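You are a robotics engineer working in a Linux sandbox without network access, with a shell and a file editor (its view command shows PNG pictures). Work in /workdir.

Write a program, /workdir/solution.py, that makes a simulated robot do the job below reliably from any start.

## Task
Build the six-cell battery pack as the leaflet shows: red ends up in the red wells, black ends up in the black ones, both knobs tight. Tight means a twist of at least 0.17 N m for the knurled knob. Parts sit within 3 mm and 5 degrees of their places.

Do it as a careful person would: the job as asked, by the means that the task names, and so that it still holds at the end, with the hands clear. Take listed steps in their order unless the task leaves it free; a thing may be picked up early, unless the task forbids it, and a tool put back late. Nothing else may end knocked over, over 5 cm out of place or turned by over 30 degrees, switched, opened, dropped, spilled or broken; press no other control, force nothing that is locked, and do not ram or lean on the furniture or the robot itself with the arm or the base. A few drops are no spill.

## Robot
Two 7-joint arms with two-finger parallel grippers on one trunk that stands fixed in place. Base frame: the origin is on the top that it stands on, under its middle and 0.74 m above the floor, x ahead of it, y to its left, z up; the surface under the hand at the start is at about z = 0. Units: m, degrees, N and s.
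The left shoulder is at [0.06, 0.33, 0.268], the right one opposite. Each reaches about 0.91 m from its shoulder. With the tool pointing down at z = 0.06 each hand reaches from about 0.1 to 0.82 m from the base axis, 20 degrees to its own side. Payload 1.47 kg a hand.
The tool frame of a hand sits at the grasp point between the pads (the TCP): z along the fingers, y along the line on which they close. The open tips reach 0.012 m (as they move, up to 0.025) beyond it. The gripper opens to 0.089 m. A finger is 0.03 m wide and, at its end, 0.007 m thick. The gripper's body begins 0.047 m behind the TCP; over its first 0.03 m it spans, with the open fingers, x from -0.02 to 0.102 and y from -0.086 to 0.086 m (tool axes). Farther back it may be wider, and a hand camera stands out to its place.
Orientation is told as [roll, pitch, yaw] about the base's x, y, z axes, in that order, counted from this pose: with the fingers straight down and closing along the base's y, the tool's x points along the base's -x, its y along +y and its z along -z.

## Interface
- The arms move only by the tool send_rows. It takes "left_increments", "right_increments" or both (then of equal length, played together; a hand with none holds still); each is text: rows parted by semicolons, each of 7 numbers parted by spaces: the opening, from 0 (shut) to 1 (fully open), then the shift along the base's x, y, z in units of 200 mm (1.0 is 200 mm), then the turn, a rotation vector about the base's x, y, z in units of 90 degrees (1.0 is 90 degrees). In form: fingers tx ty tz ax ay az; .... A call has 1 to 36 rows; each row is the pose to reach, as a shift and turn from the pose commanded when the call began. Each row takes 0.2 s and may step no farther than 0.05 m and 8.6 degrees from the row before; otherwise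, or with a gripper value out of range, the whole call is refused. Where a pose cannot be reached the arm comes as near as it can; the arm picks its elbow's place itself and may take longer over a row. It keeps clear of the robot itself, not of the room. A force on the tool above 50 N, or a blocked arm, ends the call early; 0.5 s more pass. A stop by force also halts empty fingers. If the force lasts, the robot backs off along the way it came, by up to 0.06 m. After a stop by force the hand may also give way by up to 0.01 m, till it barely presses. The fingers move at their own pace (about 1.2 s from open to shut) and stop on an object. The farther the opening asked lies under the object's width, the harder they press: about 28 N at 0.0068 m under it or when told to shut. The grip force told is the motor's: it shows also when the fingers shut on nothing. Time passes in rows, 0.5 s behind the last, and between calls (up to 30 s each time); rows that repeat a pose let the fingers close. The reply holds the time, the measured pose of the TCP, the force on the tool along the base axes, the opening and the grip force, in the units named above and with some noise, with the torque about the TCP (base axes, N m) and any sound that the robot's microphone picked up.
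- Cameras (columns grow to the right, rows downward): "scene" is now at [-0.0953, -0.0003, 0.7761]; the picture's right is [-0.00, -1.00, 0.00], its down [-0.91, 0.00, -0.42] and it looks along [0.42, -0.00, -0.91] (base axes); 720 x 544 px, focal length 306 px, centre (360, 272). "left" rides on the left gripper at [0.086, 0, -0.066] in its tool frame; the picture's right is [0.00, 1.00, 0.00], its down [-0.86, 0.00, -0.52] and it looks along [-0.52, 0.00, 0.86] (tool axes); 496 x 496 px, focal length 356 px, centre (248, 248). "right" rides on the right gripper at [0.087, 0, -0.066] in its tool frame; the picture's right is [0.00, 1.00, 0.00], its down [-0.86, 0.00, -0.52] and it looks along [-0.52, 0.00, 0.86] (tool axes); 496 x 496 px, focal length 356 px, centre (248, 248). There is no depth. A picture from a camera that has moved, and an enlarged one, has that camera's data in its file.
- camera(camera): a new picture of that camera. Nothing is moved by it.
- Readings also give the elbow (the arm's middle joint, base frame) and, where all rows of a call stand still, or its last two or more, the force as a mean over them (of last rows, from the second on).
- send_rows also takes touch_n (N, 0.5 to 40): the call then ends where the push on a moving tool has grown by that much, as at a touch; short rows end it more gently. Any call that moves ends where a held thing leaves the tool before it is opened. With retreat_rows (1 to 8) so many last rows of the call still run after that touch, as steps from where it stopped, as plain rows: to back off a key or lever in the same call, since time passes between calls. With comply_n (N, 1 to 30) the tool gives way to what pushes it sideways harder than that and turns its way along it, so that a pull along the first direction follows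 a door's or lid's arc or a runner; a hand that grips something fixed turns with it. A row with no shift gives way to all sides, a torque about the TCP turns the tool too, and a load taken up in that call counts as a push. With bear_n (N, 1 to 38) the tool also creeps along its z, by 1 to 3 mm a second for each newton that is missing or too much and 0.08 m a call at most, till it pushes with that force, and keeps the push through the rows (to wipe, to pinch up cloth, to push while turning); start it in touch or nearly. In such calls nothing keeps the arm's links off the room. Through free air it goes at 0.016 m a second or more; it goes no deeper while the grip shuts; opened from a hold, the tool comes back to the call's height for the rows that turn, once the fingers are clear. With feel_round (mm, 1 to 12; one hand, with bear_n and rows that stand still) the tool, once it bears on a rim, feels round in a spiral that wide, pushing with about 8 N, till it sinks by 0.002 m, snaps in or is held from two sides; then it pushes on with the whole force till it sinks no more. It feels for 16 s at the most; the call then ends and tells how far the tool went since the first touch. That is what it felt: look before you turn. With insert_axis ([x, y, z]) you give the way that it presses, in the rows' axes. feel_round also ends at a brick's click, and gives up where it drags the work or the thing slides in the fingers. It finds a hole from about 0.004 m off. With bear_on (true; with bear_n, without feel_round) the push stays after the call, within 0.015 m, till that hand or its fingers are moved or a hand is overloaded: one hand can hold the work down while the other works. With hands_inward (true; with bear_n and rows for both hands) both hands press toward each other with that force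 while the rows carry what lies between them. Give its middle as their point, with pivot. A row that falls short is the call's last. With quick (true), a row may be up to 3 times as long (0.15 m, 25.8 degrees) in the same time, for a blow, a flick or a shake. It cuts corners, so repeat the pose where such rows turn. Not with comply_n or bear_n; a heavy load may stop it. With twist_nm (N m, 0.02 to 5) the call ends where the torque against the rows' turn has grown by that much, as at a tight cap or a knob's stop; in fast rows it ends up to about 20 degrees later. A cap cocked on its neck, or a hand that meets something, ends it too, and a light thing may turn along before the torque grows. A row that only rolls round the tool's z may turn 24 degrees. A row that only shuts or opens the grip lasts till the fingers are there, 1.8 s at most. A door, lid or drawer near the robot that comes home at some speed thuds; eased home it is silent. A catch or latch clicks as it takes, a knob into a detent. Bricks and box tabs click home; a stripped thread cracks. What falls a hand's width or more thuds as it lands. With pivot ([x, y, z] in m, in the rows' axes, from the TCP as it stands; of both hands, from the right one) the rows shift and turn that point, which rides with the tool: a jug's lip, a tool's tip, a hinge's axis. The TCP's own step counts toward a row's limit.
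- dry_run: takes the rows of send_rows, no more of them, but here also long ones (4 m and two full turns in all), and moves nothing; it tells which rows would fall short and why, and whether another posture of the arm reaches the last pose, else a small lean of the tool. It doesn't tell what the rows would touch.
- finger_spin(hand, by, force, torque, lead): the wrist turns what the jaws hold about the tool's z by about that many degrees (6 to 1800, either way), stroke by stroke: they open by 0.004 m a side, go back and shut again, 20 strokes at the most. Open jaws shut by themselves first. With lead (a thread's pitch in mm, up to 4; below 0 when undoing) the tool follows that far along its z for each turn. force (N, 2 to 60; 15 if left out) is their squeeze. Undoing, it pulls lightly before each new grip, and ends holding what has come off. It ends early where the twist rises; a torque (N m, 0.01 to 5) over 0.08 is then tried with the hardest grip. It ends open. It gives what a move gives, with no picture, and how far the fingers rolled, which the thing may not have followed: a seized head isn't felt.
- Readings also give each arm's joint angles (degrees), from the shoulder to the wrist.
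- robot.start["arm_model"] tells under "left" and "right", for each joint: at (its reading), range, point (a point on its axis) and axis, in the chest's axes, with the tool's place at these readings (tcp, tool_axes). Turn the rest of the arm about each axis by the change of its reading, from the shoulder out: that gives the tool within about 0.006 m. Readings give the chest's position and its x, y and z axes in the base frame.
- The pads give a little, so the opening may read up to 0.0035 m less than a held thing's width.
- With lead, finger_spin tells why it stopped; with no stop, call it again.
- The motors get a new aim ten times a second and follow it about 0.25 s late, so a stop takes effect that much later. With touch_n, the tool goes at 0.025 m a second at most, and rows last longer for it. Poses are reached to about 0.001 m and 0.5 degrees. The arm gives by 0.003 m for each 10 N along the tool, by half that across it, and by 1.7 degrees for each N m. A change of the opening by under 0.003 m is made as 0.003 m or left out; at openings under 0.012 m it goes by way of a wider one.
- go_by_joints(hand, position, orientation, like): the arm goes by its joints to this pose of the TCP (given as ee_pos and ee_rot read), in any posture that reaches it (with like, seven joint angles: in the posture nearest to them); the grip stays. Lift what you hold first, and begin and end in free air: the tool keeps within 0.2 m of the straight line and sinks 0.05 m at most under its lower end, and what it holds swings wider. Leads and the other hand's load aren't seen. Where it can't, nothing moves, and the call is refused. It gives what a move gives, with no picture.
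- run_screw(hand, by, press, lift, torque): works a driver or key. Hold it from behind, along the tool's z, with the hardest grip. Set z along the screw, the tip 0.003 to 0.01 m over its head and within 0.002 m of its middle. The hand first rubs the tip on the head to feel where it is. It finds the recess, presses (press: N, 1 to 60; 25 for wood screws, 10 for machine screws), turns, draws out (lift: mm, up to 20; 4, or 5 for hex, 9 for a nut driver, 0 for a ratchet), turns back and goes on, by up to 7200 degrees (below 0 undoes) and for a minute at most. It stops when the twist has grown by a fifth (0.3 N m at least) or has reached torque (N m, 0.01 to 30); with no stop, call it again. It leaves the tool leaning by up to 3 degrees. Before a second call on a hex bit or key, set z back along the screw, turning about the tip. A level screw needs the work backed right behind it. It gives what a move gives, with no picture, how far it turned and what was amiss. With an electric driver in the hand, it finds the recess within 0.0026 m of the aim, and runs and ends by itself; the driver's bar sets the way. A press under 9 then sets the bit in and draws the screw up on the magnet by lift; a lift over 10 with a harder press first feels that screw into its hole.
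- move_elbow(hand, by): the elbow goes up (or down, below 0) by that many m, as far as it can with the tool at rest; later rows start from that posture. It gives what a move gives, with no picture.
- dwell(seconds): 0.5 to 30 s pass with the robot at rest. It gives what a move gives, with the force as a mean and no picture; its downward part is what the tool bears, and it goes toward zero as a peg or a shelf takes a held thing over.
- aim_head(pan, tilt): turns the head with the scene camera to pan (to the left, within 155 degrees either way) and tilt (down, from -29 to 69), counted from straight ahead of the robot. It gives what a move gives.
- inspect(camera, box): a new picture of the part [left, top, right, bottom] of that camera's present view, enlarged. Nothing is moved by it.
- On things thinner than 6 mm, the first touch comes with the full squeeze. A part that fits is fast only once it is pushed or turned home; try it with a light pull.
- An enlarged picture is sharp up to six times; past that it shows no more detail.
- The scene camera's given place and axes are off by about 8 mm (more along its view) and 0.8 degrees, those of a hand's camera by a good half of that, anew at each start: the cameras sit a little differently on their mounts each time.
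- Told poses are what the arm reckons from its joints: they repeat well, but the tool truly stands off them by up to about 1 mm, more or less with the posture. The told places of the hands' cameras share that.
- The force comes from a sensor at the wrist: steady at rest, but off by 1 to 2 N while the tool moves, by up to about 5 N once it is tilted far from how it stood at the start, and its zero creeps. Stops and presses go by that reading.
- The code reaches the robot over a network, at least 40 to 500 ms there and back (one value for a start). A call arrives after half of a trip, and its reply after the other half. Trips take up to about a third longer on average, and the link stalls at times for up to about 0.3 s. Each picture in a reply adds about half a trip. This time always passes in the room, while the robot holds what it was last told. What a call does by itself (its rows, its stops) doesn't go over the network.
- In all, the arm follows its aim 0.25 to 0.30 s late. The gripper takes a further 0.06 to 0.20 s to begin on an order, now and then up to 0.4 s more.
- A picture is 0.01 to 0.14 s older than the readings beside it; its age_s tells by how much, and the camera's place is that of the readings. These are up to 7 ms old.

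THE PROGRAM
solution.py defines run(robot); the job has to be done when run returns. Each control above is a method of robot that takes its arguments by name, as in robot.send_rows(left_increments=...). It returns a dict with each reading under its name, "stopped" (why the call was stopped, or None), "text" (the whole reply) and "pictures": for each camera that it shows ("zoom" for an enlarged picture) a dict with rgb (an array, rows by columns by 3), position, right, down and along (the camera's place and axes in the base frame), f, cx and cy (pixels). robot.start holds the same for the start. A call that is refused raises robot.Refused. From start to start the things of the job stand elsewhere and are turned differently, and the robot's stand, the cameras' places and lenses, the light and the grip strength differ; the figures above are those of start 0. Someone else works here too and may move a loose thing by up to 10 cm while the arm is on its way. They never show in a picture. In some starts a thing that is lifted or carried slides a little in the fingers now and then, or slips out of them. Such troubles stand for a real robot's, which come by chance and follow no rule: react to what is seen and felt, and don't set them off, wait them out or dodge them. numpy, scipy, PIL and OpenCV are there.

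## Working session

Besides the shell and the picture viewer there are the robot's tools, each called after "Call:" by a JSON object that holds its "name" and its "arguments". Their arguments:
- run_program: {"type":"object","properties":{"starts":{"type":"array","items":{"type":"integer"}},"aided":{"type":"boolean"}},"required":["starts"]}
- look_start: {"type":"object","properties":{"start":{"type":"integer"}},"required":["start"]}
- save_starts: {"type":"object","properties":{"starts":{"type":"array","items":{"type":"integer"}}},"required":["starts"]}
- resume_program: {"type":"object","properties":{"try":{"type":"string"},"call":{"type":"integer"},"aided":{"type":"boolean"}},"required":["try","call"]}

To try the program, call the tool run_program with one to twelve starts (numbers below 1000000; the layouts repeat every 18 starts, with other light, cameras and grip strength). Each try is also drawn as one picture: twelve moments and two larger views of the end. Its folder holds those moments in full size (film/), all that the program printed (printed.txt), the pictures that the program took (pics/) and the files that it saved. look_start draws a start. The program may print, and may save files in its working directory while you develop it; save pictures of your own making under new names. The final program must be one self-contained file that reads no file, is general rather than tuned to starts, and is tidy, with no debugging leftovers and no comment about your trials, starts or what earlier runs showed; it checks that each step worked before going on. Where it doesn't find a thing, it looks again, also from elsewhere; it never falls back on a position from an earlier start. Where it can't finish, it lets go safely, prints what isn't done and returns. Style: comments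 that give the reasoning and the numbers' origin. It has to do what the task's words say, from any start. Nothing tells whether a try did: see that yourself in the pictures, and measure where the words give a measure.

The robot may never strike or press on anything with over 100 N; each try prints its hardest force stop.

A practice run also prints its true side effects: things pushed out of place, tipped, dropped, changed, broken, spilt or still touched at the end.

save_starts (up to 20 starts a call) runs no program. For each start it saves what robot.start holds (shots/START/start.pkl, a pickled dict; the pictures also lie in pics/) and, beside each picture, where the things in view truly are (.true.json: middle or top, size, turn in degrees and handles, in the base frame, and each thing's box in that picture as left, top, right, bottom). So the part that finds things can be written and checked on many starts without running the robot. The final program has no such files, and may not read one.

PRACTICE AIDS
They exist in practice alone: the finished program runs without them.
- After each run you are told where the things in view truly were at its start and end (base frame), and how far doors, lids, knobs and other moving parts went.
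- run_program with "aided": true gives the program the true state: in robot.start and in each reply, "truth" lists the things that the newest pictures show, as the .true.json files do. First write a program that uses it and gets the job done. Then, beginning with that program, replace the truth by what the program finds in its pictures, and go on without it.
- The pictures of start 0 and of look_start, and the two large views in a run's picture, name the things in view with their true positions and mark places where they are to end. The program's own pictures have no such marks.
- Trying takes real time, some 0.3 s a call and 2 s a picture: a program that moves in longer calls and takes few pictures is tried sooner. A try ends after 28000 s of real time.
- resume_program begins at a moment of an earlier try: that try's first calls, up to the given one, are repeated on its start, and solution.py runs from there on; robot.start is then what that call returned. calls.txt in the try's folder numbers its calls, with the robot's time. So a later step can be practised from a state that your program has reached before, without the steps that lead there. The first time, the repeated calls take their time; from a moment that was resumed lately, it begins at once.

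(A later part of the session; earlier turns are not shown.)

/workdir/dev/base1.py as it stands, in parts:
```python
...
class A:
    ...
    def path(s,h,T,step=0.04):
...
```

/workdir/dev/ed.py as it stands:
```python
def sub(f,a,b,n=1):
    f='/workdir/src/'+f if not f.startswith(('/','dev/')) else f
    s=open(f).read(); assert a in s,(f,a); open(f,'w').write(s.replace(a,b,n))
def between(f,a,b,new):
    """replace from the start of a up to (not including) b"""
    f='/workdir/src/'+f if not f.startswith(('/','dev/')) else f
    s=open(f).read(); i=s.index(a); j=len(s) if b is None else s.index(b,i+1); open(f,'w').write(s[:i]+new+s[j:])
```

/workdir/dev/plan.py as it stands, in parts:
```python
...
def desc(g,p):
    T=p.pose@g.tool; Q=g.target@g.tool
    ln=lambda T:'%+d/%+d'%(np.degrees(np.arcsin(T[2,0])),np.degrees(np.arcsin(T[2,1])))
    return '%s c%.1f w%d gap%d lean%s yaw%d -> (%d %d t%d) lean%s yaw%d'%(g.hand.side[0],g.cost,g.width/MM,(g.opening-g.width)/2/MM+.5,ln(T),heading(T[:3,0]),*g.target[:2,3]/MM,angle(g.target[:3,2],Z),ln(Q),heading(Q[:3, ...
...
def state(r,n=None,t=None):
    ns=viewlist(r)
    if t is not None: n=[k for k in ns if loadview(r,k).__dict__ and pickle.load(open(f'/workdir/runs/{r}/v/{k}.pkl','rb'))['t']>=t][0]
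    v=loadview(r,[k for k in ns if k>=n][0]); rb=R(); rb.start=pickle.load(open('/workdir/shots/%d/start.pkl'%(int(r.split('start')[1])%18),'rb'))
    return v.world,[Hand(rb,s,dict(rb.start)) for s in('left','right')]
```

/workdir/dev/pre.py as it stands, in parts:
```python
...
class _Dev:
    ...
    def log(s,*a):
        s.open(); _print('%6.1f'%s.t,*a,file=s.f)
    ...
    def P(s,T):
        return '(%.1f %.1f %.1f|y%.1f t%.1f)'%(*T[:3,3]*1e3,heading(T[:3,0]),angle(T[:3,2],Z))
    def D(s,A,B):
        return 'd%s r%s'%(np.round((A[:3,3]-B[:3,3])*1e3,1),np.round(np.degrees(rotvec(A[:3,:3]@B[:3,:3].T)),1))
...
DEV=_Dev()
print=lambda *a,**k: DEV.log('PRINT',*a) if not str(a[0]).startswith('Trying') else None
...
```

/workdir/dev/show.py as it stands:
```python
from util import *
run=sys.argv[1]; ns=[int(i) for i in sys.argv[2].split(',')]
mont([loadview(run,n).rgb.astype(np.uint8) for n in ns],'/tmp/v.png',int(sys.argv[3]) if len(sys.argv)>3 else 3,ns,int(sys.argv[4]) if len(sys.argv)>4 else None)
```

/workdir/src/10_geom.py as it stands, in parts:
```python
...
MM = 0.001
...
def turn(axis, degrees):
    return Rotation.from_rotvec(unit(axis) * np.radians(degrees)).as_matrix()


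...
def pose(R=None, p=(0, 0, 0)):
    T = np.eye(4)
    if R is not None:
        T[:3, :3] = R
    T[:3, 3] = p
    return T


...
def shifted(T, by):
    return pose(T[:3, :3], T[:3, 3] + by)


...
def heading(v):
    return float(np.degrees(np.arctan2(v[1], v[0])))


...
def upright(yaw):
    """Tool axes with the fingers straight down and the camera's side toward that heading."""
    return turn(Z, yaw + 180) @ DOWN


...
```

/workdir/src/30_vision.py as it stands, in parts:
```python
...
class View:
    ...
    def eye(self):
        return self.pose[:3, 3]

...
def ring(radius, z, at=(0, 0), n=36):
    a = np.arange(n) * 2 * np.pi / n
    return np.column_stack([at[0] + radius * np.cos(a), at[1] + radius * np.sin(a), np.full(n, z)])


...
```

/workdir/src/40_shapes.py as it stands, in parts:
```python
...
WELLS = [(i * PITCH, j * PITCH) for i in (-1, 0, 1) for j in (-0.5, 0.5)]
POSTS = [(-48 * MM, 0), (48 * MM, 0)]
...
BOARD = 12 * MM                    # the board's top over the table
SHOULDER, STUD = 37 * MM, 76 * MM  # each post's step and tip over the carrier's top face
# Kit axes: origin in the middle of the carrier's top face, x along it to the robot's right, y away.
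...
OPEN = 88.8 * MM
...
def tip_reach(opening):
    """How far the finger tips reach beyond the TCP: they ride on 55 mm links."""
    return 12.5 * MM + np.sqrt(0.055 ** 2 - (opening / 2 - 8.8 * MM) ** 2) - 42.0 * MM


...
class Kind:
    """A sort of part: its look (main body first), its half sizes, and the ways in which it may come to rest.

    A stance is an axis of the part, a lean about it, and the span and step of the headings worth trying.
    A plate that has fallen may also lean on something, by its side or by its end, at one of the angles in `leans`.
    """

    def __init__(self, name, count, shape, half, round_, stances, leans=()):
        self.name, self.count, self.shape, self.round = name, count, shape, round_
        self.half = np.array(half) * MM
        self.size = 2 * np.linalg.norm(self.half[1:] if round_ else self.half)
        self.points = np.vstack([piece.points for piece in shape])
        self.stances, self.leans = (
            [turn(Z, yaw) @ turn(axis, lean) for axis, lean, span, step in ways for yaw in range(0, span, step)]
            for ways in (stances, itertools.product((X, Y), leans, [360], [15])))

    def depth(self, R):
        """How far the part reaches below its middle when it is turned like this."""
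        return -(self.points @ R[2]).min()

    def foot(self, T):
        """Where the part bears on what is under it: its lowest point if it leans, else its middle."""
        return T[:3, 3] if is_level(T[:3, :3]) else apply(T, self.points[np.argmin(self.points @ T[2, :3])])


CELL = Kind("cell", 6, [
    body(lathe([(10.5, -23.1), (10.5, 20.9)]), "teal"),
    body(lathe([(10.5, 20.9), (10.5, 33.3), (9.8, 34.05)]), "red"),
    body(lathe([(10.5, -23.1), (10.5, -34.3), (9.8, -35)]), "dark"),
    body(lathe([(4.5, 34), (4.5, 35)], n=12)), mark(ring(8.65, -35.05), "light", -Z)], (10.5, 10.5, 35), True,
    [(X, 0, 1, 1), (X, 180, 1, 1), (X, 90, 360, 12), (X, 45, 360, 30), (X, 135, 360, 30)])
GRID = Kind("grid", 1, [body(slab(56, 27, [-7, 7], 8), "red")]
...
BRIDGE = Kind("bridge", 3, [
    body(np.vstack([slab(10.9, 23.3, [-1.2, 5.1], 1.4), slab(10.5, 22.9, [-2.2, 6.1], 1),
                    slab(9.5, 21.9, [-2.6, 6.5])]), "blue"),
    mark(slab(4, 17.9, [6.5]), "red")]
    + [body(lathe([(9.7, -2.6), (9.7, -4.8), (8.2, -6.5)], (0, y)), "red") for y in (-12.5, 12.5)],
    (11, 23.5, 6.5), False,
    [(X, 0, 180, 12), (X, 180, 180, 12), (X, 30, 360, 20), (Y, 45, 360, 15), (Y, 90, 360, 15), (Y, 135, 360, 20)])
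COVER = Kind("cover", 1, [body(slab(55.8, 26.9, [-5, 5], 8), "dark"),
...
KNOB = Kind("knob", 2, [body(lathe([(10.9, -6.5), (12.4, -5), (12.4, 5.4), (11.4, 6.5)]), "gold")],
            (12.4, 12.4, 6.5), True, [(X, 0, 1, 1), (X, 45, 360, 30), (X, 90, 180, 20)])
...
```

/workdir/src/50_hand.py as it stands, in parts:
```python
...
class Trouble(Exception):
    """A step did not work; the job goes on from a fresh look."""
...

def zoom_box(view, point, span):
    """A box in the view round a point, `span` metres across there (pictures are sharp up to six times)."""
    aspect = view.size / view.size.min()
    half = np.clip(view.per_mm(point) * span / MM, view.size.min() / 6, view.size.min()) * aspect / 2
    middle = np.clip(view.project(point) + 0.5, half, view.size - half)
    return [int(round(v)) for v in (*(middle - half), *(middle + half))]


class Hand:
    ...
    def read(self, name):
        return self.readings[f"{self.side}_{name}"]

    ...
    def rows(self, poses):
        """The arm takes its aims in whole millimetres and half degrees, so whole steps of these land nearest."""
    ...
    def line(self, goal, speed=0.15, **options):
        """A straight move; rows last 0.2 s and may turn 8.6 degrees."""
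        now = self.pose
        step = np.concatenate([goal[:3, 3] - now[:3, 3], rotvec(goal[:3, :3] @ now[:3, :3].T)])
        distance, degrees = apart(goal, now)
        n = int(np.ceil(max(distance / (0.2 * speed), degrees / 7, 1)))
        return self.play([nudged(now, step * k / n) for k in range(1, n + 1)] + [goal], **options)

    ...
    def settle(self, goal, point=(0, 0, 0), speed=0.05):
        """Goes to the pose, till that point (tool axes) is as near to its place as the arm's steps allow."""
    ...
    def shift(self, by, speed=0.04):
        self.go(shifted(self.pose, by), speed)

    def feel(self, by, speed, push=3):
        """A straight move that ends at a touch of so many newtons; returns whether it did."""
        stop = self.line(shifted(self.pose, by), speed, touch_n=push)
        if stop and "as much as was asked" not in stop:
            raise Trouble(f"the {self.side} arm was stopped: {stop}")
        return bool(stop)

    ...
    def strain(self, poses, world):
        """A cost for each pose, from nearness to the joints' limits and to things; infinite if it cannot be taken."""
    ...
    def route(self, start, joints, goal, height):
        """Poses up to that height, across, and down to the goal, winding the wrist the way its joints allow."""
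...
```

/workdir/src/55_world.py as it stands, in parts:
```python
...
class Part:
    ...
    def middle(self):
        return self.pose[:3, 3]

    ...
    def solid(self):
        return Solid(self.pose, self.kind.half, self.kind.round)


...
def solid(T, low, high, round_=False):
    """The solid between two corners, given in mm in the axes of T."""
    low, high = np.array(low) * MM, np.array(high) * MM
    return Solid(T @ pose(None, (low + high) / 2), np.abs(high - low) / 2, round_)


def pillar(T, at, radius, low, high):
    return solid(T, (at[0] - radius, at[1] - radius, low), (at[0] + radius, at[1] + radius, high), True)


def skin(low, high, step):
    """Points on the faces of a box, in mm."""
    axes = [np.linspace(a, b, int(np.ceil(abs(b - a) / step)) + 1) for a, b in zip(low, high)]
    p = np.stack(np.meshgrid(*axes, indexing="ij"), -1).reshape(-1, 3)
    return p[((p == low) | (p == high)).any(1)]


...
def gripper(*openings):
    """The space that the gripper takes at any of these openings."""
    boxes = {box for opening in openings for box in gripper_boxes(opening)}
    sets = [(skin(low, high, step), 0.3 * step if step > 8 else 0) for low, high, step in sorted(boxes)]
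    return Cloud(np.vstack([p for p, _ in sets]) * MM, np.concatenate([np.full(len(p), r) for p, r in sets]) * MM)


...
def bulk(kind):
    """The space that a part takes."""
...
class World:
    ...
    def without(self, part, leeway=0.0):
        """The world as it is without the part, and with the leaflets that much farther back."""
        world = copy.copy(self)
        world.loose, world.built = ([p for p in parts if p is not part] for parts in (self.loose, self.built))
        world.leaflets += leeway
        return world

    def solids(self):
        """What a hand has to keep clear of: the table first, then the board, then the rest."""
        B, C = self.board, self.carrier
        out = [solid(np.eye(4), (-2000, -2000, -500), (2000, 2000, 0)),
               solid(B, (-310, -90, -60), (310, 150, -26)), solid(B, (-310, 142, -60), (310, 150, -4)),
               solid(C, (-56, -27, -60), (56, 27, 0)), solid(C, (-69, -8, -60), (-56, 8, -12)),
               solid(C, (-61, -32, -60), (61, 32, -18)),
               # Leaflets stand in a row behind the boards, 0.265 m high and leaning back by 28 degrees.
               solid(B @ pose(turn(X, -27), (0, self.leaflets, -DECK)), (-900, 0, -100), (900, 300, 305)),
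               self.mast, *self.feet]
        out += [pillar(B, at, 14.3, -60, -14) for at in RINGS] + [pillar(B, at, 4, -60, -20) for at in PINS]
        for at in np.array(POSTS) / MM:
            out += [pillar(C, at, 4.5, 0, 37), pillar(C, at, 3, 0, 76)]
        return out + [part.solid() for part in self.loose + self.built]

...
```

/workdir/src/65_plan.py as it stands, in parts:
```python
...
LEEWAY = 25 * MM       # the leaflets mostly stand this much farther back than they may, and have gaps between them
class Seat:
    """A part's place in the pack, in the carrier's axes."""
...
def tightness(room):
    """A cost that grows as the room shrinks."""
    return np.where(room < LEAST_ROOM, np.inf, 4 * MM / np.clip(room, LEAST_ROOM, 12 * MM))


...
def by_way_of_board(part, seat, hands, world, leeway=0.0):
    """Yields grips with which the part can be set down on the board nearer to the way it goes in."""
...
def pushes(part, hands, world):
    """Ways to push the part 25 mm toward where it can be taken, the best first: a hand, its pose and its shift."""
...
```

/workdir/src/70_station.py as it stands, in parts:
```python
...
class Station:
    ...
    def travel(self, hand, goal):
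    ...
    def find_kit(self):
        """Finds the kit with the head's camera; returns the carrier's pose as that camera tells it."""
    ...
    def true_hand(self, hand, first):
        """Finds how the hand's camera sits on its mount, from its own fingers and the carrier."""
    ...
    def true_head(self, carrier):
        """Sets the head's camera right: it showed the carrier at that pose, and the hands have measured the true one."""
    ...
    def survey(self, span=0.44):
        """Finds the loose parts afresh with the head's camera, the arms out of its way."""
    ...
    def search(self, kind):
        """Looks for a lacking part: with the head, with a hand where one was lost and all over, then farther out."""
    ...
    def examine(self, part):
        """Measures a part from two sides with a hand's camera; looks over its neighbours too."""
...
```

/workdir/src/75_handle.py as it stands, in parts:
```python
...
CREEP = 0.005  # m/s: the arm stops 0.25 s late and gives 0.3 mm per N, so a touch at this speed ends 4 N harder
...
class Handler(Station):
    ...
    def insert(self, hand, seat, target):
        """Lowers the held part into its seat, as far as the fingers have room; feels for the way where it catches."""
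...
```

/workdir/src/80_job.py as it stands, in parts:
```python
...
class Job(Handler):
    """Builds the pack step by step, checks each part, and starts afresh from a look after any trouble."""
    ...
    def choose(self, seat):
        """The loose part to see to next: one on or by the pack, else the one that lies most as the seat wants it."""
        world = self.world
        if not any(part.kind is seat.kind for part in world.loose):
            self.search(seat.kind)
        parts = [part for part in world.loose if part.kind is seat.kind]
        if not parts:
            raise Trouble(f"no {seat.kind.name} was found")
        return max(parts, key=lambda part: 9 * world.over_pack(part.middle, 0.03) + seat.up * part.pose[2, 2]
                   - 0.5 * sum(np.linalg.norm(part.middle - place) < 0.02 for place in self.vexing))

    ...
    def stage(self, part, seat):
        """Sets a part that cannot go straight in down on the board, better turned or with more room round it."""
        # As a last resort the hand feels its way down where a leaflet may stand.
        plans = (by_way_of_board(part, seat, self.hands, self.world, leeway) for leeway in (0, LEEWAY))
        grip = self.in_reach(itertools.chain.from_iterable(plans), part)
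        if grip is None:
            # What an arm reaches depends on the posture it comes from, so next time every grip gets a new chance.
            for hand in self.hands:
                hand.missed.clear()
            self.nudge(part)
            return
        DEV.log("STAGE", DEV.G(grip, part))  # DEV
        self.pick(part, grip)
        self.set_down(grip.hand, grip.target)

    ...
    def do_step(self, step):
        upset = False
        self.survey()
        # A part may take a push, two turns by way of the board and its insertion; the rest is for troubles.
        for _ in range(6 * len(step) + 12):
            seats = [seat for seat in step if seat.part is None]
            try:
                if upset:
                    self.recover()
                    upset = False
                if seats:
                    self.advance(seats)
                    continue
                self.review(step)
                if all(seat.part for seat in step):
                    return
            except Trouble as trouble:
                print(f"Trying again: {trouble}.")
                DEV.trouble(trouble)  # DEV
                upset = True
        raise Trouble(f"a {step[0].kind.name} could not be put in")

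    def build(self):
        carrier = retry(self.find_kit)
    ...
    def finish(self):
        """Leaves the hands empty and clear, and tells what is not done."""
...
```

```bash
cd /workdir; export OMP_NUM_THREADS=1; grep -vE " [lr] (send_rows|move_elbow|go_by)|hole" runs/023_start76/log.txt | grep -m1 -B3 -A24 "TROUBLE" | cut -c1-250
```

```text
 543.6 confirm d[0.2 0.  0. ] r[-0.   0.  -0.1] 0.84
 552.6     .307 view left
 552.6 held d[-0.1  0.2 -0.1] r[-0.4 -0.   0. ] 0.85 | loose d[-0.1  0.2 -0.1] r[-0.4 -0.   0. ] 0.86
 554.4 TROUBLE the left arm was stopped on its way: stopped in row 4 (left hand): the held thing left the tool; the commanded pose is now the measured one
 556.0     .310 view left
 560.7     .313 view left
 565.3     .316 view left
 565.3 rummage cell [404.6 258.8 201.5] None
 572.2     .319 view scene
 572.2     .320 view scene
 572.2     .321 view scene
 572.2 survey co(299.1 -131.5 22.0|y-90.2 t0.0) gr(402.8 -131.5 18.5|y89.8 t0.0) ce(420.6 263.4 43.4|y-81.3 t138.2) ce(404.7 199.3 46.9|y-0.7 t180.0) br(274.1 -228.3 18.0|y6.0 t0.0) br(234.1 -6.5 18.2|y92.5 t0.0) kn(265.0 155.8 18.6|y0.2 t0.0) kn(335
 582.1     .324 view left
 587.7     .327 view left
 587.7 examined cell (403.7 198.7 46.8|y-2.7 t180.0) 0.84 was (404.7 199.3 46.9|y-0.7 t180.0)
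 587.7 DIRECT cell l c6.7 w21 gap6 at[ 0.  0. 49.] lean+0/+0 yaw-90 -> (305 19 t180) lean+0/+0 yaw-12
 596.1     .333 view left
 596.1 confirm d[0.1 0.2 0. ] r[-0.   0.  -0.2] 0.86
 603.5     .338 view left
 603.5 held d[ 0.1 -0.1 -0.2] r[ 0.2  0.1 -0. ] 0.94 | loose d[ 0.2 -0.1 -0.4] r[ 0.2  0.  -0. ] 0.94
 613.6     .344 view left
 613.6 held d[-0.  -0.1 -0.1] r[ 0.2 -0.1 -0. ] 0.87 | loose d[ 0.1 -0.1 -0.2] r[ 0.2 -0.2 -0. ] 0.87
 618.4     .347 view left
 618.4 held d[-0.1  0.  -0. ] r[-0.  -0.1  0. ] 0.66 | loose d[-0.1  0.   0. ] r[-0.  -0.2  0. ] 0.64
 618.4     .348 view left
 618.4 carrier d[ 0.   0.2 -0.2] r[-0. -0. -0.] 0.84
 621.6 miss [0.4 0.2] d[ 0.6 -0.2 24.3] r[ 0.2  0.1 -0. ]
 624.7 peck (0, 0, 0) short 14 left 15.0 d[-0.3  0.1 -9.3] r[0. 0. 0.]
```

```bash
cd /workdir/dev; export OMP_NUM_THREADS=1;  rm -f /tmp/v.png; python3 show.py 023_start76 310,313,316,324,327,321 3; cat reg.py; grep -vE " [lr] (send_rows|move_elbow|go_by)|hole" ../runs/023_start76/log.txt | awk '$1>625' | grep -m1 -B4 -A4 "TROUBLE" | cut -c1-150
```

```text
"""offline regression of surveys and examinations over recorded runs: reg.py 'glob'"""
from util import *
import multiprocessing as mp
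def err(p,truth):
    c=[t for t in truth if TRUE.get(t['name']) is p.kind]
    if not c: return None,9,0
    t=min(c,key=lambda t:np.linalg.norm(p.middle-t['centre']))
    dt=abs(p.tilt-t['tilt'])
    if p.kind is GRID: dt=min(dt,abs(180-p.tilt-t['tilt']))
    return t,np.linalg.norm(p.middle-t['centre']),dt
def one(r):
    out=[]; views=[]; E=[]; t0=time.process_time(); ns=0; SE=[]
    for l in open(f'/workdir/runs/{r}/log.txt'):
        a=l.split()
        if len(a)>3 and a[2]=='view': views.append(int(a[1][1:]))
        elif len(a)>2 and (a[1]=='examined' or 'not where it was seen' in l):
            V=[loadview(r,n) for n in views[-2:]]; w=V[-1].world
            if not V[0].truth: continue
            if a[1]=='examined':
                kind=KIND[a[2]]; was=np.array(l.split('was (')[1].split('|')[0].split(),float)*MM
            else: kind=KIND[a[3]]; was=V[0].on_level(V[0].size/2,0.03)
            old=min([p for p in w.loose if p.kind is kind],key=lambda p:np.linalg.norm(p.middle-was))
            p=identify(kind,[Sighting(v,w,old) for v in V],old.middle,0.018,w,old)
            if p is None:
                t,d,_=err(old,V[0].truth+V[1].truth)
                if d<0.03: out.append(f'X#{views[-1]} {kind.name} NONE true {t["centre"]} t{t["tilt"]}')
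                continue
            t,d,dt=err(p,V[0].truth+V[1].truth); E.append((d,abs(p.middle[2]-t['centre'][2]) if t else 0))
            if d>0.0027 or dt>5: out.append(f'X#{views[-1]} {kind.name} {DEV.P(p.pose)} {p.score:.2f} true {t and (t["centre"],t["tilt"])}')
        elif len(a)>1 and a[1]=='survey':
            V=[loadview(r,n) for n in views[-3:]]
            if any(v.cam!='scene' or not v.truth for v in V): continue
            w=V[0].world; ns+=1
            for v in V: spot(v,w,0.44)
            truth=list({tuple(t['centre']):t for v in V for t in v.truth if t['name'] in TRUE}.values())
            Es=[err(p,truth) for p in w.loose]
            bad=[f'{p.kind.name}{DEV.P(p.pose)}{p.score:.2f} d{e[1]*1e3:.0f}' for p,e in zip(w.loose,Es) if e[1]>0.012 or (e[2]>25 and p.kind is not KNOB)]
            miss=[(t['name'].split()[-1],t['centre'],t['tilt']) for t in truth if all(np.linalg.norm(p.middle-t['centre'])>0.012 for p in w.loose+w.built if p.kind is TRUE[t['name']])]
            if bad or miss: out.append(f'S#{views[-1]} {bad} miss {miss}')
    E=np.array(E or [(0,0)])*1e3
    return f'{r}: {len(E)} ex, med {np.median(E[:,0]):.1f} z90 {np.percentile(E[:,1],90):.1f}; {ns} surveys; {time.process_time()-t0:.0f}s'+''.join('\n    '+o[:230] for o in out)
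if __name__=='__main__':
    runs=sorted(os.path.basename(r) for g in sys.argv[1:] for r in glob.glob('/workdir/runs/'+g))
    with mp.Pool(os.cpu_count()) as P:
        for s in P.imap(one,runs): print(s,flush=True)
 628.0 confirm d[ 0.1 -0.2 -0.5] r[0.  0.6 0. ] 0.87
 628.0 DONE the cell in well 3 (0.2 -12.4 12.5|y165.0 t179.4)
 631.6     .356 view left
 637.2     .359 view left
 637.2 TROUBLE the cell is not where it was seen
 646.6     .363 view scene
 646.6     .364 view scene
 646.6     .365 view scene
 646.6 survey co(299.1 -131.5 21.9|y-90.2 t0.0) gr(402.8 -131.5 18.5|y89.8 t0.0) br(274.1 -228.3 18.0|y6.0 t0.0) br(234.1 -6.5 18.2|y92.5 t0.0) kn(265
```

View /tmp/v.png

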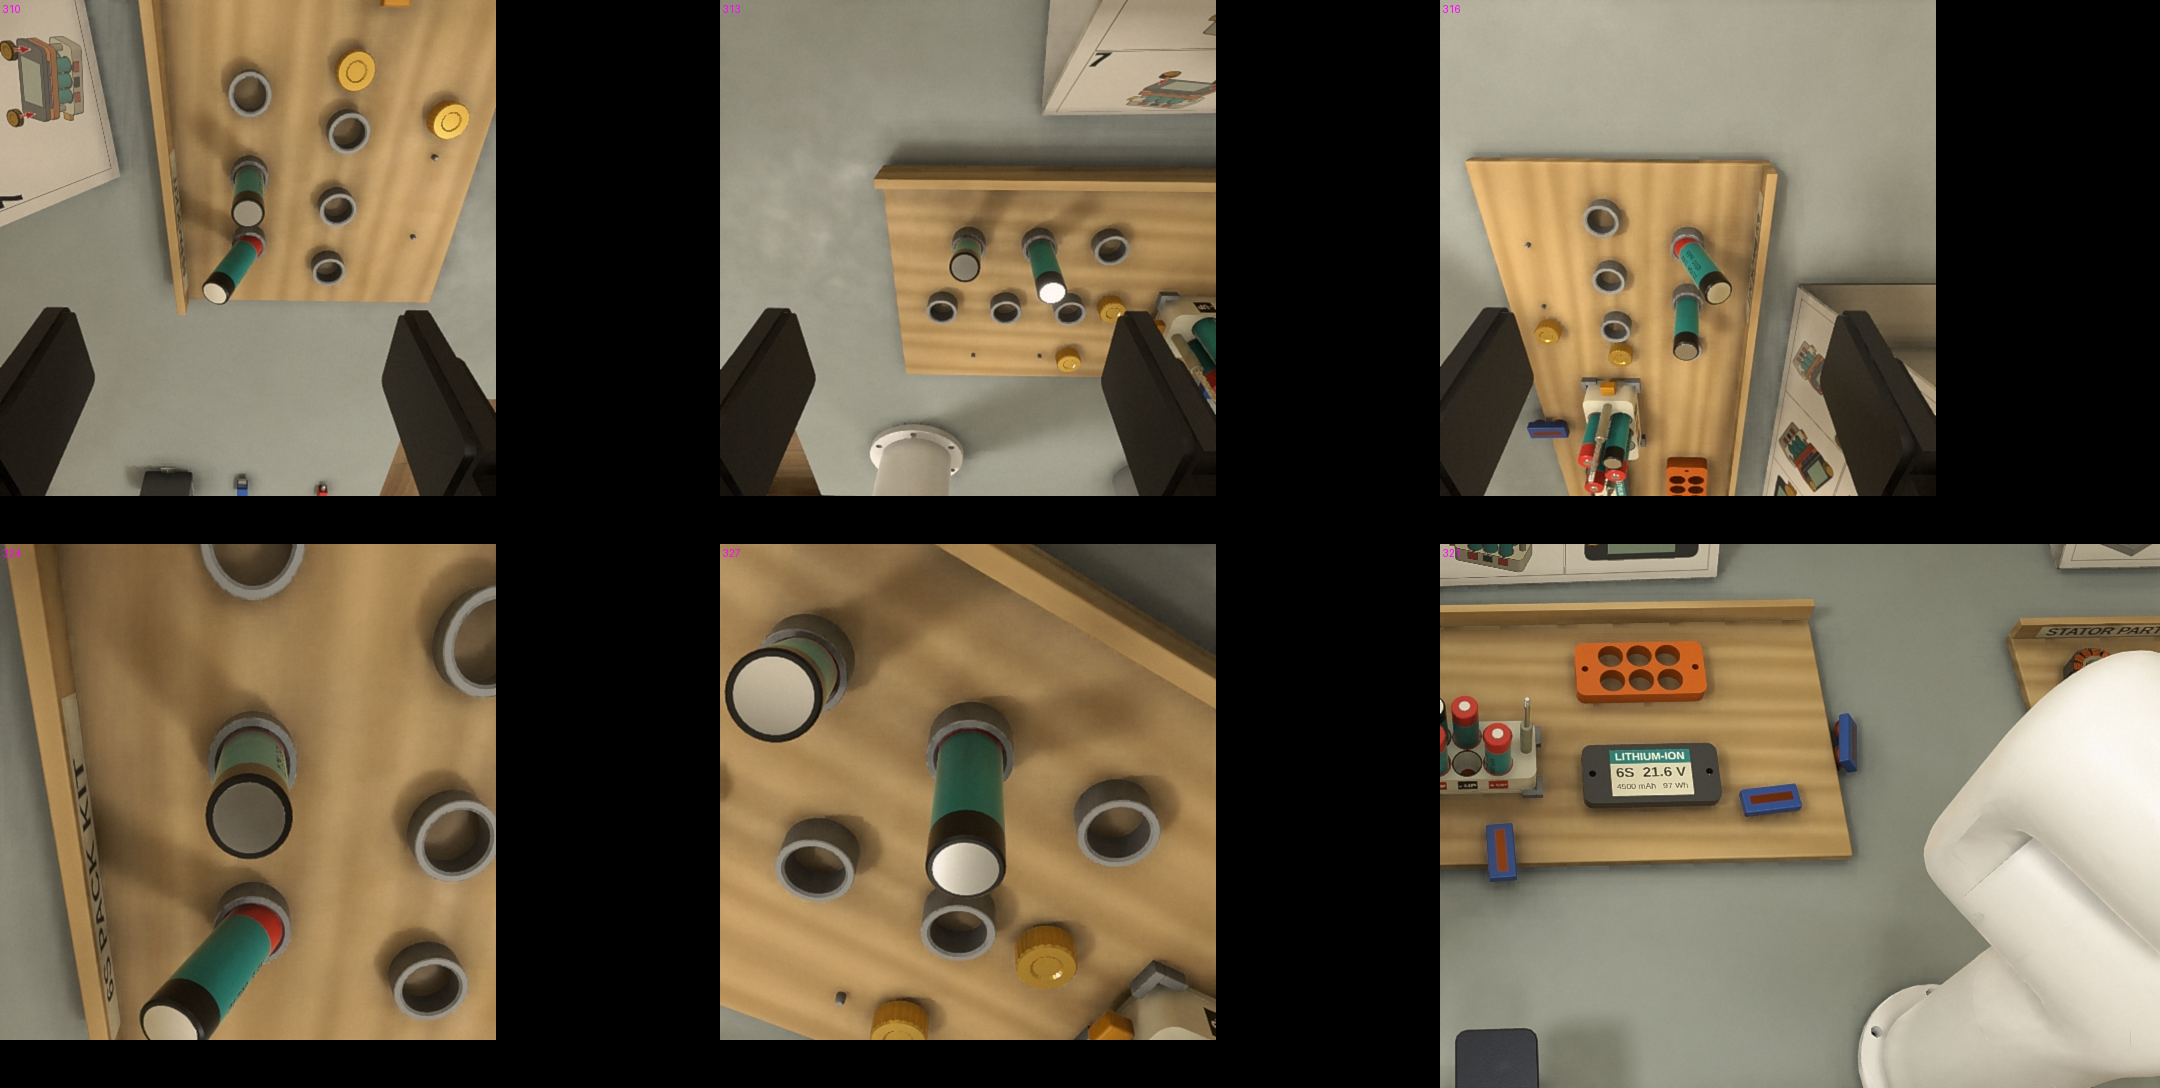

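```bash
cd /workdir; export OMP_NUM_THREADS=1; cat > /tmp/e.py <<'E'
import sys; sys.path.insert(0,'/workdir/dev')
from ed import *
sub('40_shapes.py','''    A plate that has fallen may also lean on something, by its side or by its end, at one of the angles in `leans`.''','''    A part that has fallen may also lean on something, by its side or by its end, near one of the angles in `leans`.''')
sub('40_shapes.py','''itertools.product((X, Y), leans, [360], [15])))''','''itertools.product([X] if round_ else [X, Y], leans, [360], [15])))''')
sub('40_shapes.py','''(X, 45, 360, 30), (X, 135, 360, 30)])''','''(X, 45, 360, 30), (X, 135, 360, 30)], range(10, 180, 20))''')
sub('40_shapes.py','''(Y, 135, 360, 20)])''','''(Y, 135, 360, 20)],
    range(15, 180, 30))''')
E
python3 /tmp/e.py; cat build.py; ls dev; cat > dev/x_drag.py <<'E'
def _run(robot):
    job=Job(robot)
    carrier=job.find_kit()
    job.true_hand(job.hands[0],True); job.true_hand(job.hands[1],False); job.true_head(carrier); job.survey()
    w=job.world
    # how near to the foot
    for hand in job.hands:
        foot=job.hands[0].chain.shoulder
        for az in (-80,-41,0):
            u=turn(Z,az)@X
            for mode,leans in (('flat',(20,30,40,50,60)),('plane',(20,40,60))):
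                res=[]
                for lean in leans:
                    best=None
                    for side in (90,-90) if mode=='flat' else (0,180):
                        R=turn(np.cross(u,Z),-lean)@upright(az+side)
                        if R[:,2]@u>0: R=turn(np.cross(u,Z),lean)@upright(az+side)
                        op=0 if mode=='flat' else 0.036
                        hand.asked=op
                        rs=np.arange(150,59,-5)
                        tip=tip_reach(op)*Z
                        z=0.017 if mode=='flat' else 0.002+0.016*np.sin(np.radians(lean))
                        Ts=[pose(R,np.array([*foot[:2],z])+u*r*MM-R@tip) for r in rs]
                        up,across,down=hand.route(hand.pose,hand.read('joint angles'),Ts[0],0.2)
                        pre=across[::-(len(across)//12+1)][::-1]
                        txt=robot.dry_run(**hand.rows(pre+Ts))['text']
                        m=re.search(r'fall short: row (\d+)',txt)
                        k=int(m[1])-1-len(pre) if m else len(rs)
                        why=re.search(r'\(row \d+: ([^;]*)',txt)
                        res.append('%d/%d:%s%s'%(lean,side,rs[k-1] if k>0 else 'X',why[1][13:24] if why else ''))
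                DEV.log('near',hand.side,az,mode,*res)
        hand.asked=OPEN
    for kind in (KNOB,BRIDGE):
      for lean in (0,35):
        part=job.examine(min((p for p in w.loose if p.kind is kind and p.tilt<5),key=lambda p:np.linalg.norm(p.middle[:2]-(0.3,0.15))))
        hand=job.hands[0] if part.middle[1]>-0.1 else job.hands[1]
        others=w.without(part).solids()
        opts=[]
        for way in ring(1,0,n=12):
            for side in (90,-90):
                R=turn(np.cross(Z,way),lean)@upright(heading(way)+side)
                pts=gripper(0).points; pts=pts[pts[:,2]>0]@R.T; low=pts[pts[:,2]<pts[:,2].min()+0.3*MM].mean(0)
                T=pose(R,part.middle+kind.half[2]*Z-low)
                room=min(gripper(0).room([T,shifted(T,0.025*way)],others).min(), bulk(kind).room([shifted(part.pose,0.025*way+0.001*Z)],others[2:]).min())
                opts.append((hand.strain(T[None],w)[0][0]+float(tightness(room))*3,len(opts),T,way))
        _,_,T,way=min(opts)
        hand.asked=0
        job.travel(hand,shifted(T,0.015*Z)); hand.settle(shifted(T,0.015*Z))
        hand.feel(-0.02*Z,CREEP,2.5); DEV.log('touch',DEV.D(hand.pose,T),hand.force,way)
        hand.shift(-1*MM*Z,CREEP)
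        for _ in range(3):
            hand.line(shifted(hand.pose,0.008*way),0.01); DEV.log('drag',hand.force)
        hand.shift(0.02*Z)
        old=part.middle.copy(); part.pose=shifted(part.pose,0.012*way)
        new=job.examine(part); DEV.log('MOVED',kind.name,lean,(new.middle-old)/MM)
    job.finish()
E
python3 build.py dev dev/x_drag.py
```

```text
import glob,sys,re
mode=sys.argv[1] if len(sys.argv)>1 else 'dev'
files=sorted(glob.glob('/workdir/src/*.py'))
src='\n\n\n'.join(open(f).read().strip('\n') for f in files)+'\n'
if mode=='final':
    src=''.join(l for l in src.splitlines(True) if not l.rstrip().endswith('# DEV'))
else:
    src+='\n\n'+open('/workdir/dev/pre.py').read()
    for extra in sys.argv[2:]: src+='\n\n'+open(extra).read()
compile(src,'solution.py','exec')
open('/workdir/solution.py','w').write(src); print(mode,len(src.splitlines()),'lines')
base0.py
base1.py
cal1.py
cal2.py
cal3.py
cal4.py
det.py
ed.py
exp_body.py
exp_elbow.py
exp_torque.py
kin.py
mont.py
plan.py
pre.py
reg.py
res.py
run_collect.py
run_dry.py
run_elbow.py
run_steps.py
show.py
slips.py
sum.sh
t.py
t1.py
util.py
dev 2401 lines
```

Call:
{"name": "run_program", "arguments": {"starts": [0], "aided": true}}

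```text
start 0: the program ran to its end; ended at 116 s after 161 calls; force stops 0; side effects: none; picture: runs/024_start0/film.png
truly, at the start (base frame, m): round cell middle [0.143, 0.077, 0.01], turned -93.0 degrees; round cell middle [0.138, 0.167, 0.011], turned -92.0 degrees; round cell middle [0.285, 0.165, 0.047], turned 10.0 degrees; round cell middle [0.355, 0.26, 0.047], turned 60.0 degrees; round cell middle [0.355, 0.2, 0.047], turned 110.0 degrees; round cell middle [0.379, 0.112, 0.047], turned -93.0 degrees; cell grid middle [0.371, 0.0, 0.019], turned -86.0 degrees; contact bridge middle [0.267, -0.296, 0.016], turned 17.0 degrees; contact bridge middle [0.177, -0.078, 0.016], turned -52.0 degrees; contact bridge middle [0.385, -0.252, 0.018], turned -160.0 degrees; pack cover middle [0.25, -0.13, 0.025], turned -90.0 degrees; knurled knob middle [0.255, 0.29, 0.019], turned 110.0 degrees; blue plug middle [0.362, 0.698, 0.008], turned -180.0 degrees; red plug middle [0.242, 0.709, 0.007], turned -180.0 degrees; yellow plug middle [0.282, 0.77, 0.006], turned -180.0 degrees; pack leaflet middle [0.552, 0.001, 0.133], turned -92.0 degrees
truly, at the end (base frame, m): round cell middle [0.143, 0.077, 0.01], turned -93.0 degrees; round cell middle [0.138, 0.167, 0.011], turned -92.0 degrees; round cell middle [0.285, 0.165, 0.047], turned 10.0 degrees; round cell middle [0.355, 0.26, 0.047], turned 60.0 degrees; round cell middle [0.355, 0.2, 0.047], turned 110.0 degrees; round cell middle [0.379, 0.112, 0.047], turned -93.0 degrees; cell grid middle [0.371, 0.0, 0.019], turned -86.0 degrees; contact bridge middle [0.267, -0.296, 0.016], turned 17.0 degrees; contact bridge middle [0.177, -0.078, 0.016], turned -52.0 degrees; contact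 bridge middle [0.385, -0.252, 0.018], turned -160.0 degrees; pack cover middle [0.25, -0.13, 0.025], turned -90.0 degrees; knurled knob middle [0.255, 0.29, 0.019], turned 110.0 degrees; cell carrier middle [0.27, 0.027, 0.063], turned -90.0 degrees; pack kit board middle [0.3, 0.02, 0.017], turned -90.0 degrees; motor jig middle [0.28, -0.75, 0.043], turned -90.0 degrees; ball bearing middle [0.245, -0.61, 0.023], turned -90.0 degrees
```

```bash
cd /workdir; grep -vE " [lr] (send_rows|move_elbow|go_by)| view |hole" runs/024_start0/log.txt | tail -32 | cut -c1-260
```

```text
  80.2 head (277.8 11.0 29.5|y-90.4 t0.7) 0.8513986013986014
  80.2 survey co(250.8 -131.5 22.9|y-89.9 t0.0) gr(371.1 -0.7 18.5|y94.1 t0.0) ce(138.1 166.8 10.1|y-91.4 t89.7) ce(142.9 76.2 10.4|y-92.6 t90.8) ce(354.9 259.9 47.0|y2.5 t180.0) ce(354.9 199.6 47.2|y-1.1 t180.0) ce(284.8 164.5 47.3|y-0.2 t180.0) ce(378.9 111.
  80.2 near left -80 flat 20/90:120 meet the r 20/-90:115 meet the r 30/90:110 meet the r 30/-90:110 meet the r 40/90:100 meet the r 40/-90:100 meet the r 50/90:95 meet the r 50/-90:95 meet the r 60/90:85 meet the r 60/-90:85 meet the r
  80.2 near left -80 plane 20/0:80 meet the r 20/180:130 meet the r 40/0:65 meet the r 40/180:80 meet the r 60/0:60 60/180:60
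  80.2 near left -41 flat 20/90:130 meet the r 20/-90:130 meet the r 30/90:130 meet the r 30/-90:120 meet the r 40/90:110 meet the r 40/-90:110 meet the r 50/90:105 meet the r 50/-90:105 meet the r 60/90:95 meet the r 60/-90:95 meet the r
  80.2 near left -41 plane 20/0:85 meet the r 20/180:135 meet the r 40/0:75 meet the r 40/180:85 meet the r 60/0:65 meet the r 60/180:65 meet the r
  80.2 near left 0 flat 20/90:135 meet the r 20/-90:130 meet the r 30/90:125 meet the r 30/-90:125 meet the r 40/90:115 meet the r 40/-90:115 meet the r 50/90:110 meet the r 50/-90:110 meet the r 60/90:100 meet the r 60/-90:100 meet the r
  80.2 near left 0 plane 20/0:90 meet the r 20/180:140 meet the r 40/0:70 meet the r 40/180:90 meet the r 60/0:65 meet the r 60/180:65 meet the r
  80.2 near right -80 flat 20/90:120 meet the r 20/-90:120 meet the r 30/90:120 meet the r 30/-90:Xs end (1 is 40/90:100 meet the r 40/-90:Xs end (1 is 50/90:95 meet the r 50/-90:95 meet the r 60/90:85 meet the r 60/-90:85 meet the r
  80.2 near right -80 plane 20/0:80 meet the r 20/180:X meet the o 40/0:65 meet the r 40/180:80 meet the r 60/0:60 60/180:65 meet the r
  80.2 near right -41 flat 20/90:X meet the o 20/-90:X meet the o 30/90:X meet the o 30/-90:X meet the o 40/90:X meet the o 40/-90:X meet the o 50/90:X meet the o 50/-90:X meet the o 60/90:95 meet the r 60/-90:95 meet the r
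  80.2 near right -41 plane 20/0:X meet the r 20/180:X meet the o 40/0:75 meet the r 40/180:X meet the o 60/0:65 meet the r 60/180:65 meet the r
  80.2 near right 0 flat 20/90:X meet the o 20/-90:X meet the o 30/90:X meet the o 30/-90:X meet the o 40/90:Xretched 40/-90:Xretched 50/90:Xretched 50/-90:Xretched 60/90:Xretched 60/-90:Xretched
  80.2 near right 0 plane 20/0:115 meet the o 20/180:X meet the o 40/0:Xretched 40/180:Xretched 60/0:Xretched 60/180:Xretched
 102.5 examined knob (254.9 289.5 18.3|y0.9 t0.0) 1.00 was (254.7 289.9 19.0|y0.1 t0.0)
 116.3 CRASH Traceback (most recent call last):
  File "solution.py", line 2339, in run
    try: _run(robot)
         ~~~~^^^^^^^
  File "solution.py", line 2394, in _run
    hand.feel(-0.02*Z,CREEP,2.5); DEV.log('touch',DEV.D(hand.pose,T),hand.force,way)
    ~~~~~~~~~^^^^^^^^^^^^^^^^^^^
  File "solution.py", line 778, in feel
    stop = self.line(shifted(self.pose, by), speed, touch_n=push)
  File "solution.py", line 754, in line
    return self.play([nudged(now, step * k / n) for k in range(1, n + 1)] + [goal], **options)
           ~~~~~~~~~^^^^^^^^^^^^^^^^^^^^^^^^^^^^^^^^^^^^^^^^^^^^^^^^^^^^^^^^^^^^^^^^^^^^^^^^^^
  File "solution.py", line 733, in play
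    raise OutOfReach(f"the {self.side} arm fell short of a pose")
<run_path>.OutOfReach: the left arm fell short of a pose

 116.3 END cpu 7 real 260
```

```bash
cd /workdir; export OMP_NUM_THREADS=1; grep -n "LEEWAY\|leeway\|\.feet\|leaflets" src/*.py | cut -c1-170; cat > /tmp/e.py <<'E'
import sys; sys.path.insert(0,'/workdir/dev')
from ed import *
between('55_world.py','''        # The arms' feet, with''','''        self.loose, self.built = [], []''','''        self.shoulders = shoulders
        self.feet = feet(shoulders, 17)  # the robot itself keeps its hands up to 17 mm off them
        self.mast = solid(np.eye(4), (-105, -55, 0), (70, 55, 700))  # it carries the head
        self.leaflets = 158 * MM  # at the nearest, they stand 8 mm behind the board
''')
E
cat dev/ed.py
```

```text
src/50_hand.py:185:        things = [thing for thing in world.solids() if thing not in world.feet] + [other_arm]
src/55_world.py:118:        self.feet = [pillar(np.eye(4), p / MM, *size) for p in shoulders for size in ((80, 0, 205), (115, 205, 335))]
src/55_world.py:120:        self.leaflets = 158 * MM  # at the nearest, they stand 8 mm behind the board
src/55_world.py:124:    def without(self, part, leeway=0.0):
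src/55_world.py:125:        """The world as it is without the part, and with the leaflets that much farther back."""
src/55_world.py:128:        world.leaflets += leeway
src/55_world.py:139:               solid(B @ pose(turn(X, -27), (0, self.leaflets, -DECK)), (-900, 0, -100), (900, 300, 305)),
src/55_world.py:140:               self.mast, *self.feet]
src/55_world.py:166:        """Whether the point lies between the robot and the leaflets, within `span` to either side."""
src/65_plan.py:4:LEEWAY = 25 * MM       # the leaflets mostly stand this much farther back than they may, and have gaps between them
src/65_plan.py:209:def by_way_of_board(part, seat, hands, world, leeway=0.0):
src/65_plan.py:235:            for grip in takeable(batch, part, hands, world.without(part, leeway)):
src/65_plan.py:272:    world, points = world.without(part, LEEWAY), apply(part.pose, bulk(part.kind).points)
src/70_station.py:38:            solids = [thing for thing in self.world.solids() if thing not in (self.world.mast, *self.world.feet)]
src/70_station.py:178:        depth = world.board[0, 3] + 0.14  # from the robot to the leaflets
src/80_job.py:90:        plans = (by_way_of_board(part, seat, self.hands, self.world, leeway) for leeway in (0, LEEWAY))
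def sub(f,a,b,n=1):
    f='/workdir/src/'+f if not f.startswith(('/','dev/')) else f
    s=open(f).read(); assert a in s,(f,a); open(f,'w').write(s.replace(a,b,n))
def between(f,a,b,new):
    """replace from the start of a up to (not including) b"""
    f='/workdir/src/'+f if not f.startswith(('/','dev/')) else f
    s=open(f).read(); i=s.index(a); j=len(s) if b is None else s.index(b,i+1); open(f,'w').write(s[:i]+new+s[j:])
```

```bash
cd /workdir; export OMP_NUM_THREADS=1; cat > /tmp/e.py <<'E'
import sys; sys.path.insert(0,'/workdir/dev')
from ed import *
between('55_world.py','''        # The arms' feet, with''','''        self.loose, self.built = [], []''','''        self.shoulders = shoulders
        self.feet = feet(shoulders, 17)  # the robot itself keeps its hands up to 17 mm off them
        self.mast = solid(np.eye(4), (-105, -55, 0), (70, 55, 700))  # it carries the head
        self.leaflets = 158 * MM  # at the nearest, they stand 8 mm behind the board
''')
between('55_world.py','''    def without(self''','''    def solids(self)''','''    def without(self, part, daring=False):
        """The world as it is without the part; if daring, also without the margins that are mostly not needed."""
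        world = copy.copy(self)
        world.loose, world.built = ([p for p in parts if p is not part] for parts in (self.loose, self.built))
        if daring:  # the leaflets mostly stand 25 mm farther back than they may, and have gaps between them
            world.leaflets, world.feet = self.leaflets + 25 * MM, feet(self.shoulders, 2)
        return world

''')
sub('55_world.py','''def skin(''','''def feet(shoulders, margin):
    """The arms' feet and their shoulders' housings, with a margin in mm."""
    return [pillar(np.eye(4), at / MM, radius + margin, low, high)
            for at in shoulders for radius, low, high in ((63, 0, 205), (98, 205, 335))]


def skin(''')
sub('65_plan.py','''LEEWAY = 25 * MM       # the leaflets mostly stand this much farther back than they may, and have gaps between them
''','')
sub('65_plan.py','world, leeway=0.0)','world, daring)')
sub('65_plan.py','world.without(part, leeway)','world.without(part, daring)')
sub('65_plan.py','world.without(part, LEEWAY)','world.without(part, daring=True)')
sub('80_job.py','''        # As a last resort the hand feels its way down where a leaflet may stand.
        plans = (by_way_of_board(part, seat, self.hands, self.world, leeway) for leeway in (0, LEEWAY))''','''        # As a last resort the hand feels its way down close to an arm's foot, or where a leaflet may stand.
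        plans = (by_way_of_board(part, seat, self.hands, self.world, daring) for daring in (False, True))''')
sub('80_job.py','''            raise Trouble(f"no {seat.kind.name} was found")''','''            raise NotFound(f"no {seat.kind.name} was found")''')
sub('80_job.py','''        upset = False
        self.survey()
        # A part may take a push, two turns by way of the board and its insertion; the rest is for troubles.
        for _ in range(6 * len(step) + 12):
''','''        # A part may take a push, two turns by way of the board and its insertion; the rest is for troubles.
        upset, tries = False, 6 * len(step) + 16
        self.survey()
        while tries > 0:
            tries -= 1
''')
sub('80_job.py','''                upset = True
''','''                upset = True
                if isinstance(trouble, NotFound):  # the whole table has been searched
                    tries -= 7
''')
sub('50_hand.py','''def zoom_box(''','''class NotFound(Trouble):
    """A part was looked for all over the table in vain."""


def zoom_box(''')
sub('40_shapes.py','''SHOULDER, STUD = 37 * MM, 76 * MM  # each post's step and tip over the carrier's top face''','''STUD = 76 * MM                     # each post's tip over the carrier's top face''')
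E
python3 /tmp/e.py; grep -n SHOULDER src/*.py; cd dev; cat > t1.py <<'E'
from plan import *
run='023_start74'
w,hands=state(run,760)
seat=Seat('k',KNOB,POSTS[0],77,5)
for R,z in ((turn(X,180),6.5),(np.eye(3),6.5),(turn(Z,50)@turn(X,90),12.4)):
  for xy in ((127.8,271.1),(118,280),(136,330)):
    part=Part(KNOB,pose(R,np.array([*xy,z])*MM)); w.loose=[part]
    t=time.process_time()
    g=list(itertools.islice(by_way_of_board(part,seat,hands,w,True),3))
    print(DEV.P(part.pose),[desc(k,part) for k in g][:2],len(pushes(part,hands,w)),'%.1f'%(time.process_time()-t))
for xy in ((112,278),(120,270)):
    part=Part(CELL,pose(turn(Z,-45)@turn(X,90),np.array([*xy,10.5])*MM)); w.loose=[part]
    g=list(itertools.islice(by_way_of_board(part,Seat('c',CELL,WELLS[0],13,22),hands,w,True),3))
    print(DEV.P(part.pose),[desc(k,part) for k in g][:2],len(pushes(part,hands,w)))
E
python3 t1.py; (python3 reg.py '023_*' '021_*' > /tmp/reg2.txt 2>&1 &) 
```

```text
(127.8 271.1 6.5|y0.0 t180.0) ['r c13.7 w24 gap6 lean+60/+0 yaw149 -> (351 -190 t97) lean-22/+0 yaw90', 'l c25.3 w24 gap6 lean+60/+0 yaw149 -> (351 -130 t97) lean-22/+0 yaw-89'] 9 11.7
(118.0 280.0 6.5|y0.0 t180.0) [] 0 8.7
(136.0 330.0 6.5|y0.0 t180.0) [] 0 10.3
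(127.8 271.1 6.5|y0.0 t0.0) ['r c12.6 w24 gap6 lean-30/+0 yaw-30 -> (351 -170 t11) lean-18/+0 yaw59', 'r c14.7 w24 gap6 lean-30/+0 yaw-45 -> (331 -210 t0) lean-30/+0 yaw74'] 1 6.4
(118.0 280.0 6.5|y0.0 t0.0) [] 0 8.4
(136.0 330.0 6.5|y0.0 t0.0) [] 0 9.7
(127.8 271.1 12.4|y50.0 t90.0) ['l c13.1 w24 gap6 lean-29/+0 yaw-40 -> (351 -130 t24) lean+35/+0 yaw59', 'r c13.5 w24 gap6 lean-29/+0 yaw-40 -> (331 -150 t23) lean+35/+0 yaw119'] 21 4.3
(118.0 280.0 12.4|y50.0 t90.0) [] 0 3.9
(136.0 330.0 12.4|y50.0 t90.0) [] 0 4.1
(112.0 278.0 10.5|y-45.0 t90.0) [] 0
(120.0 270.0 10.5|y-45.0 t90.0) ['r c11.9 w70 gap6 lean+59/+0 yaw134 -> (351 -130 t89) lean+0/+0 yaw-29', 'l c22.7 w70 gap6 lean+59/+0 yaw134 -> (331 -170 t89) lean+0/+0 yaw-59'] 7
```

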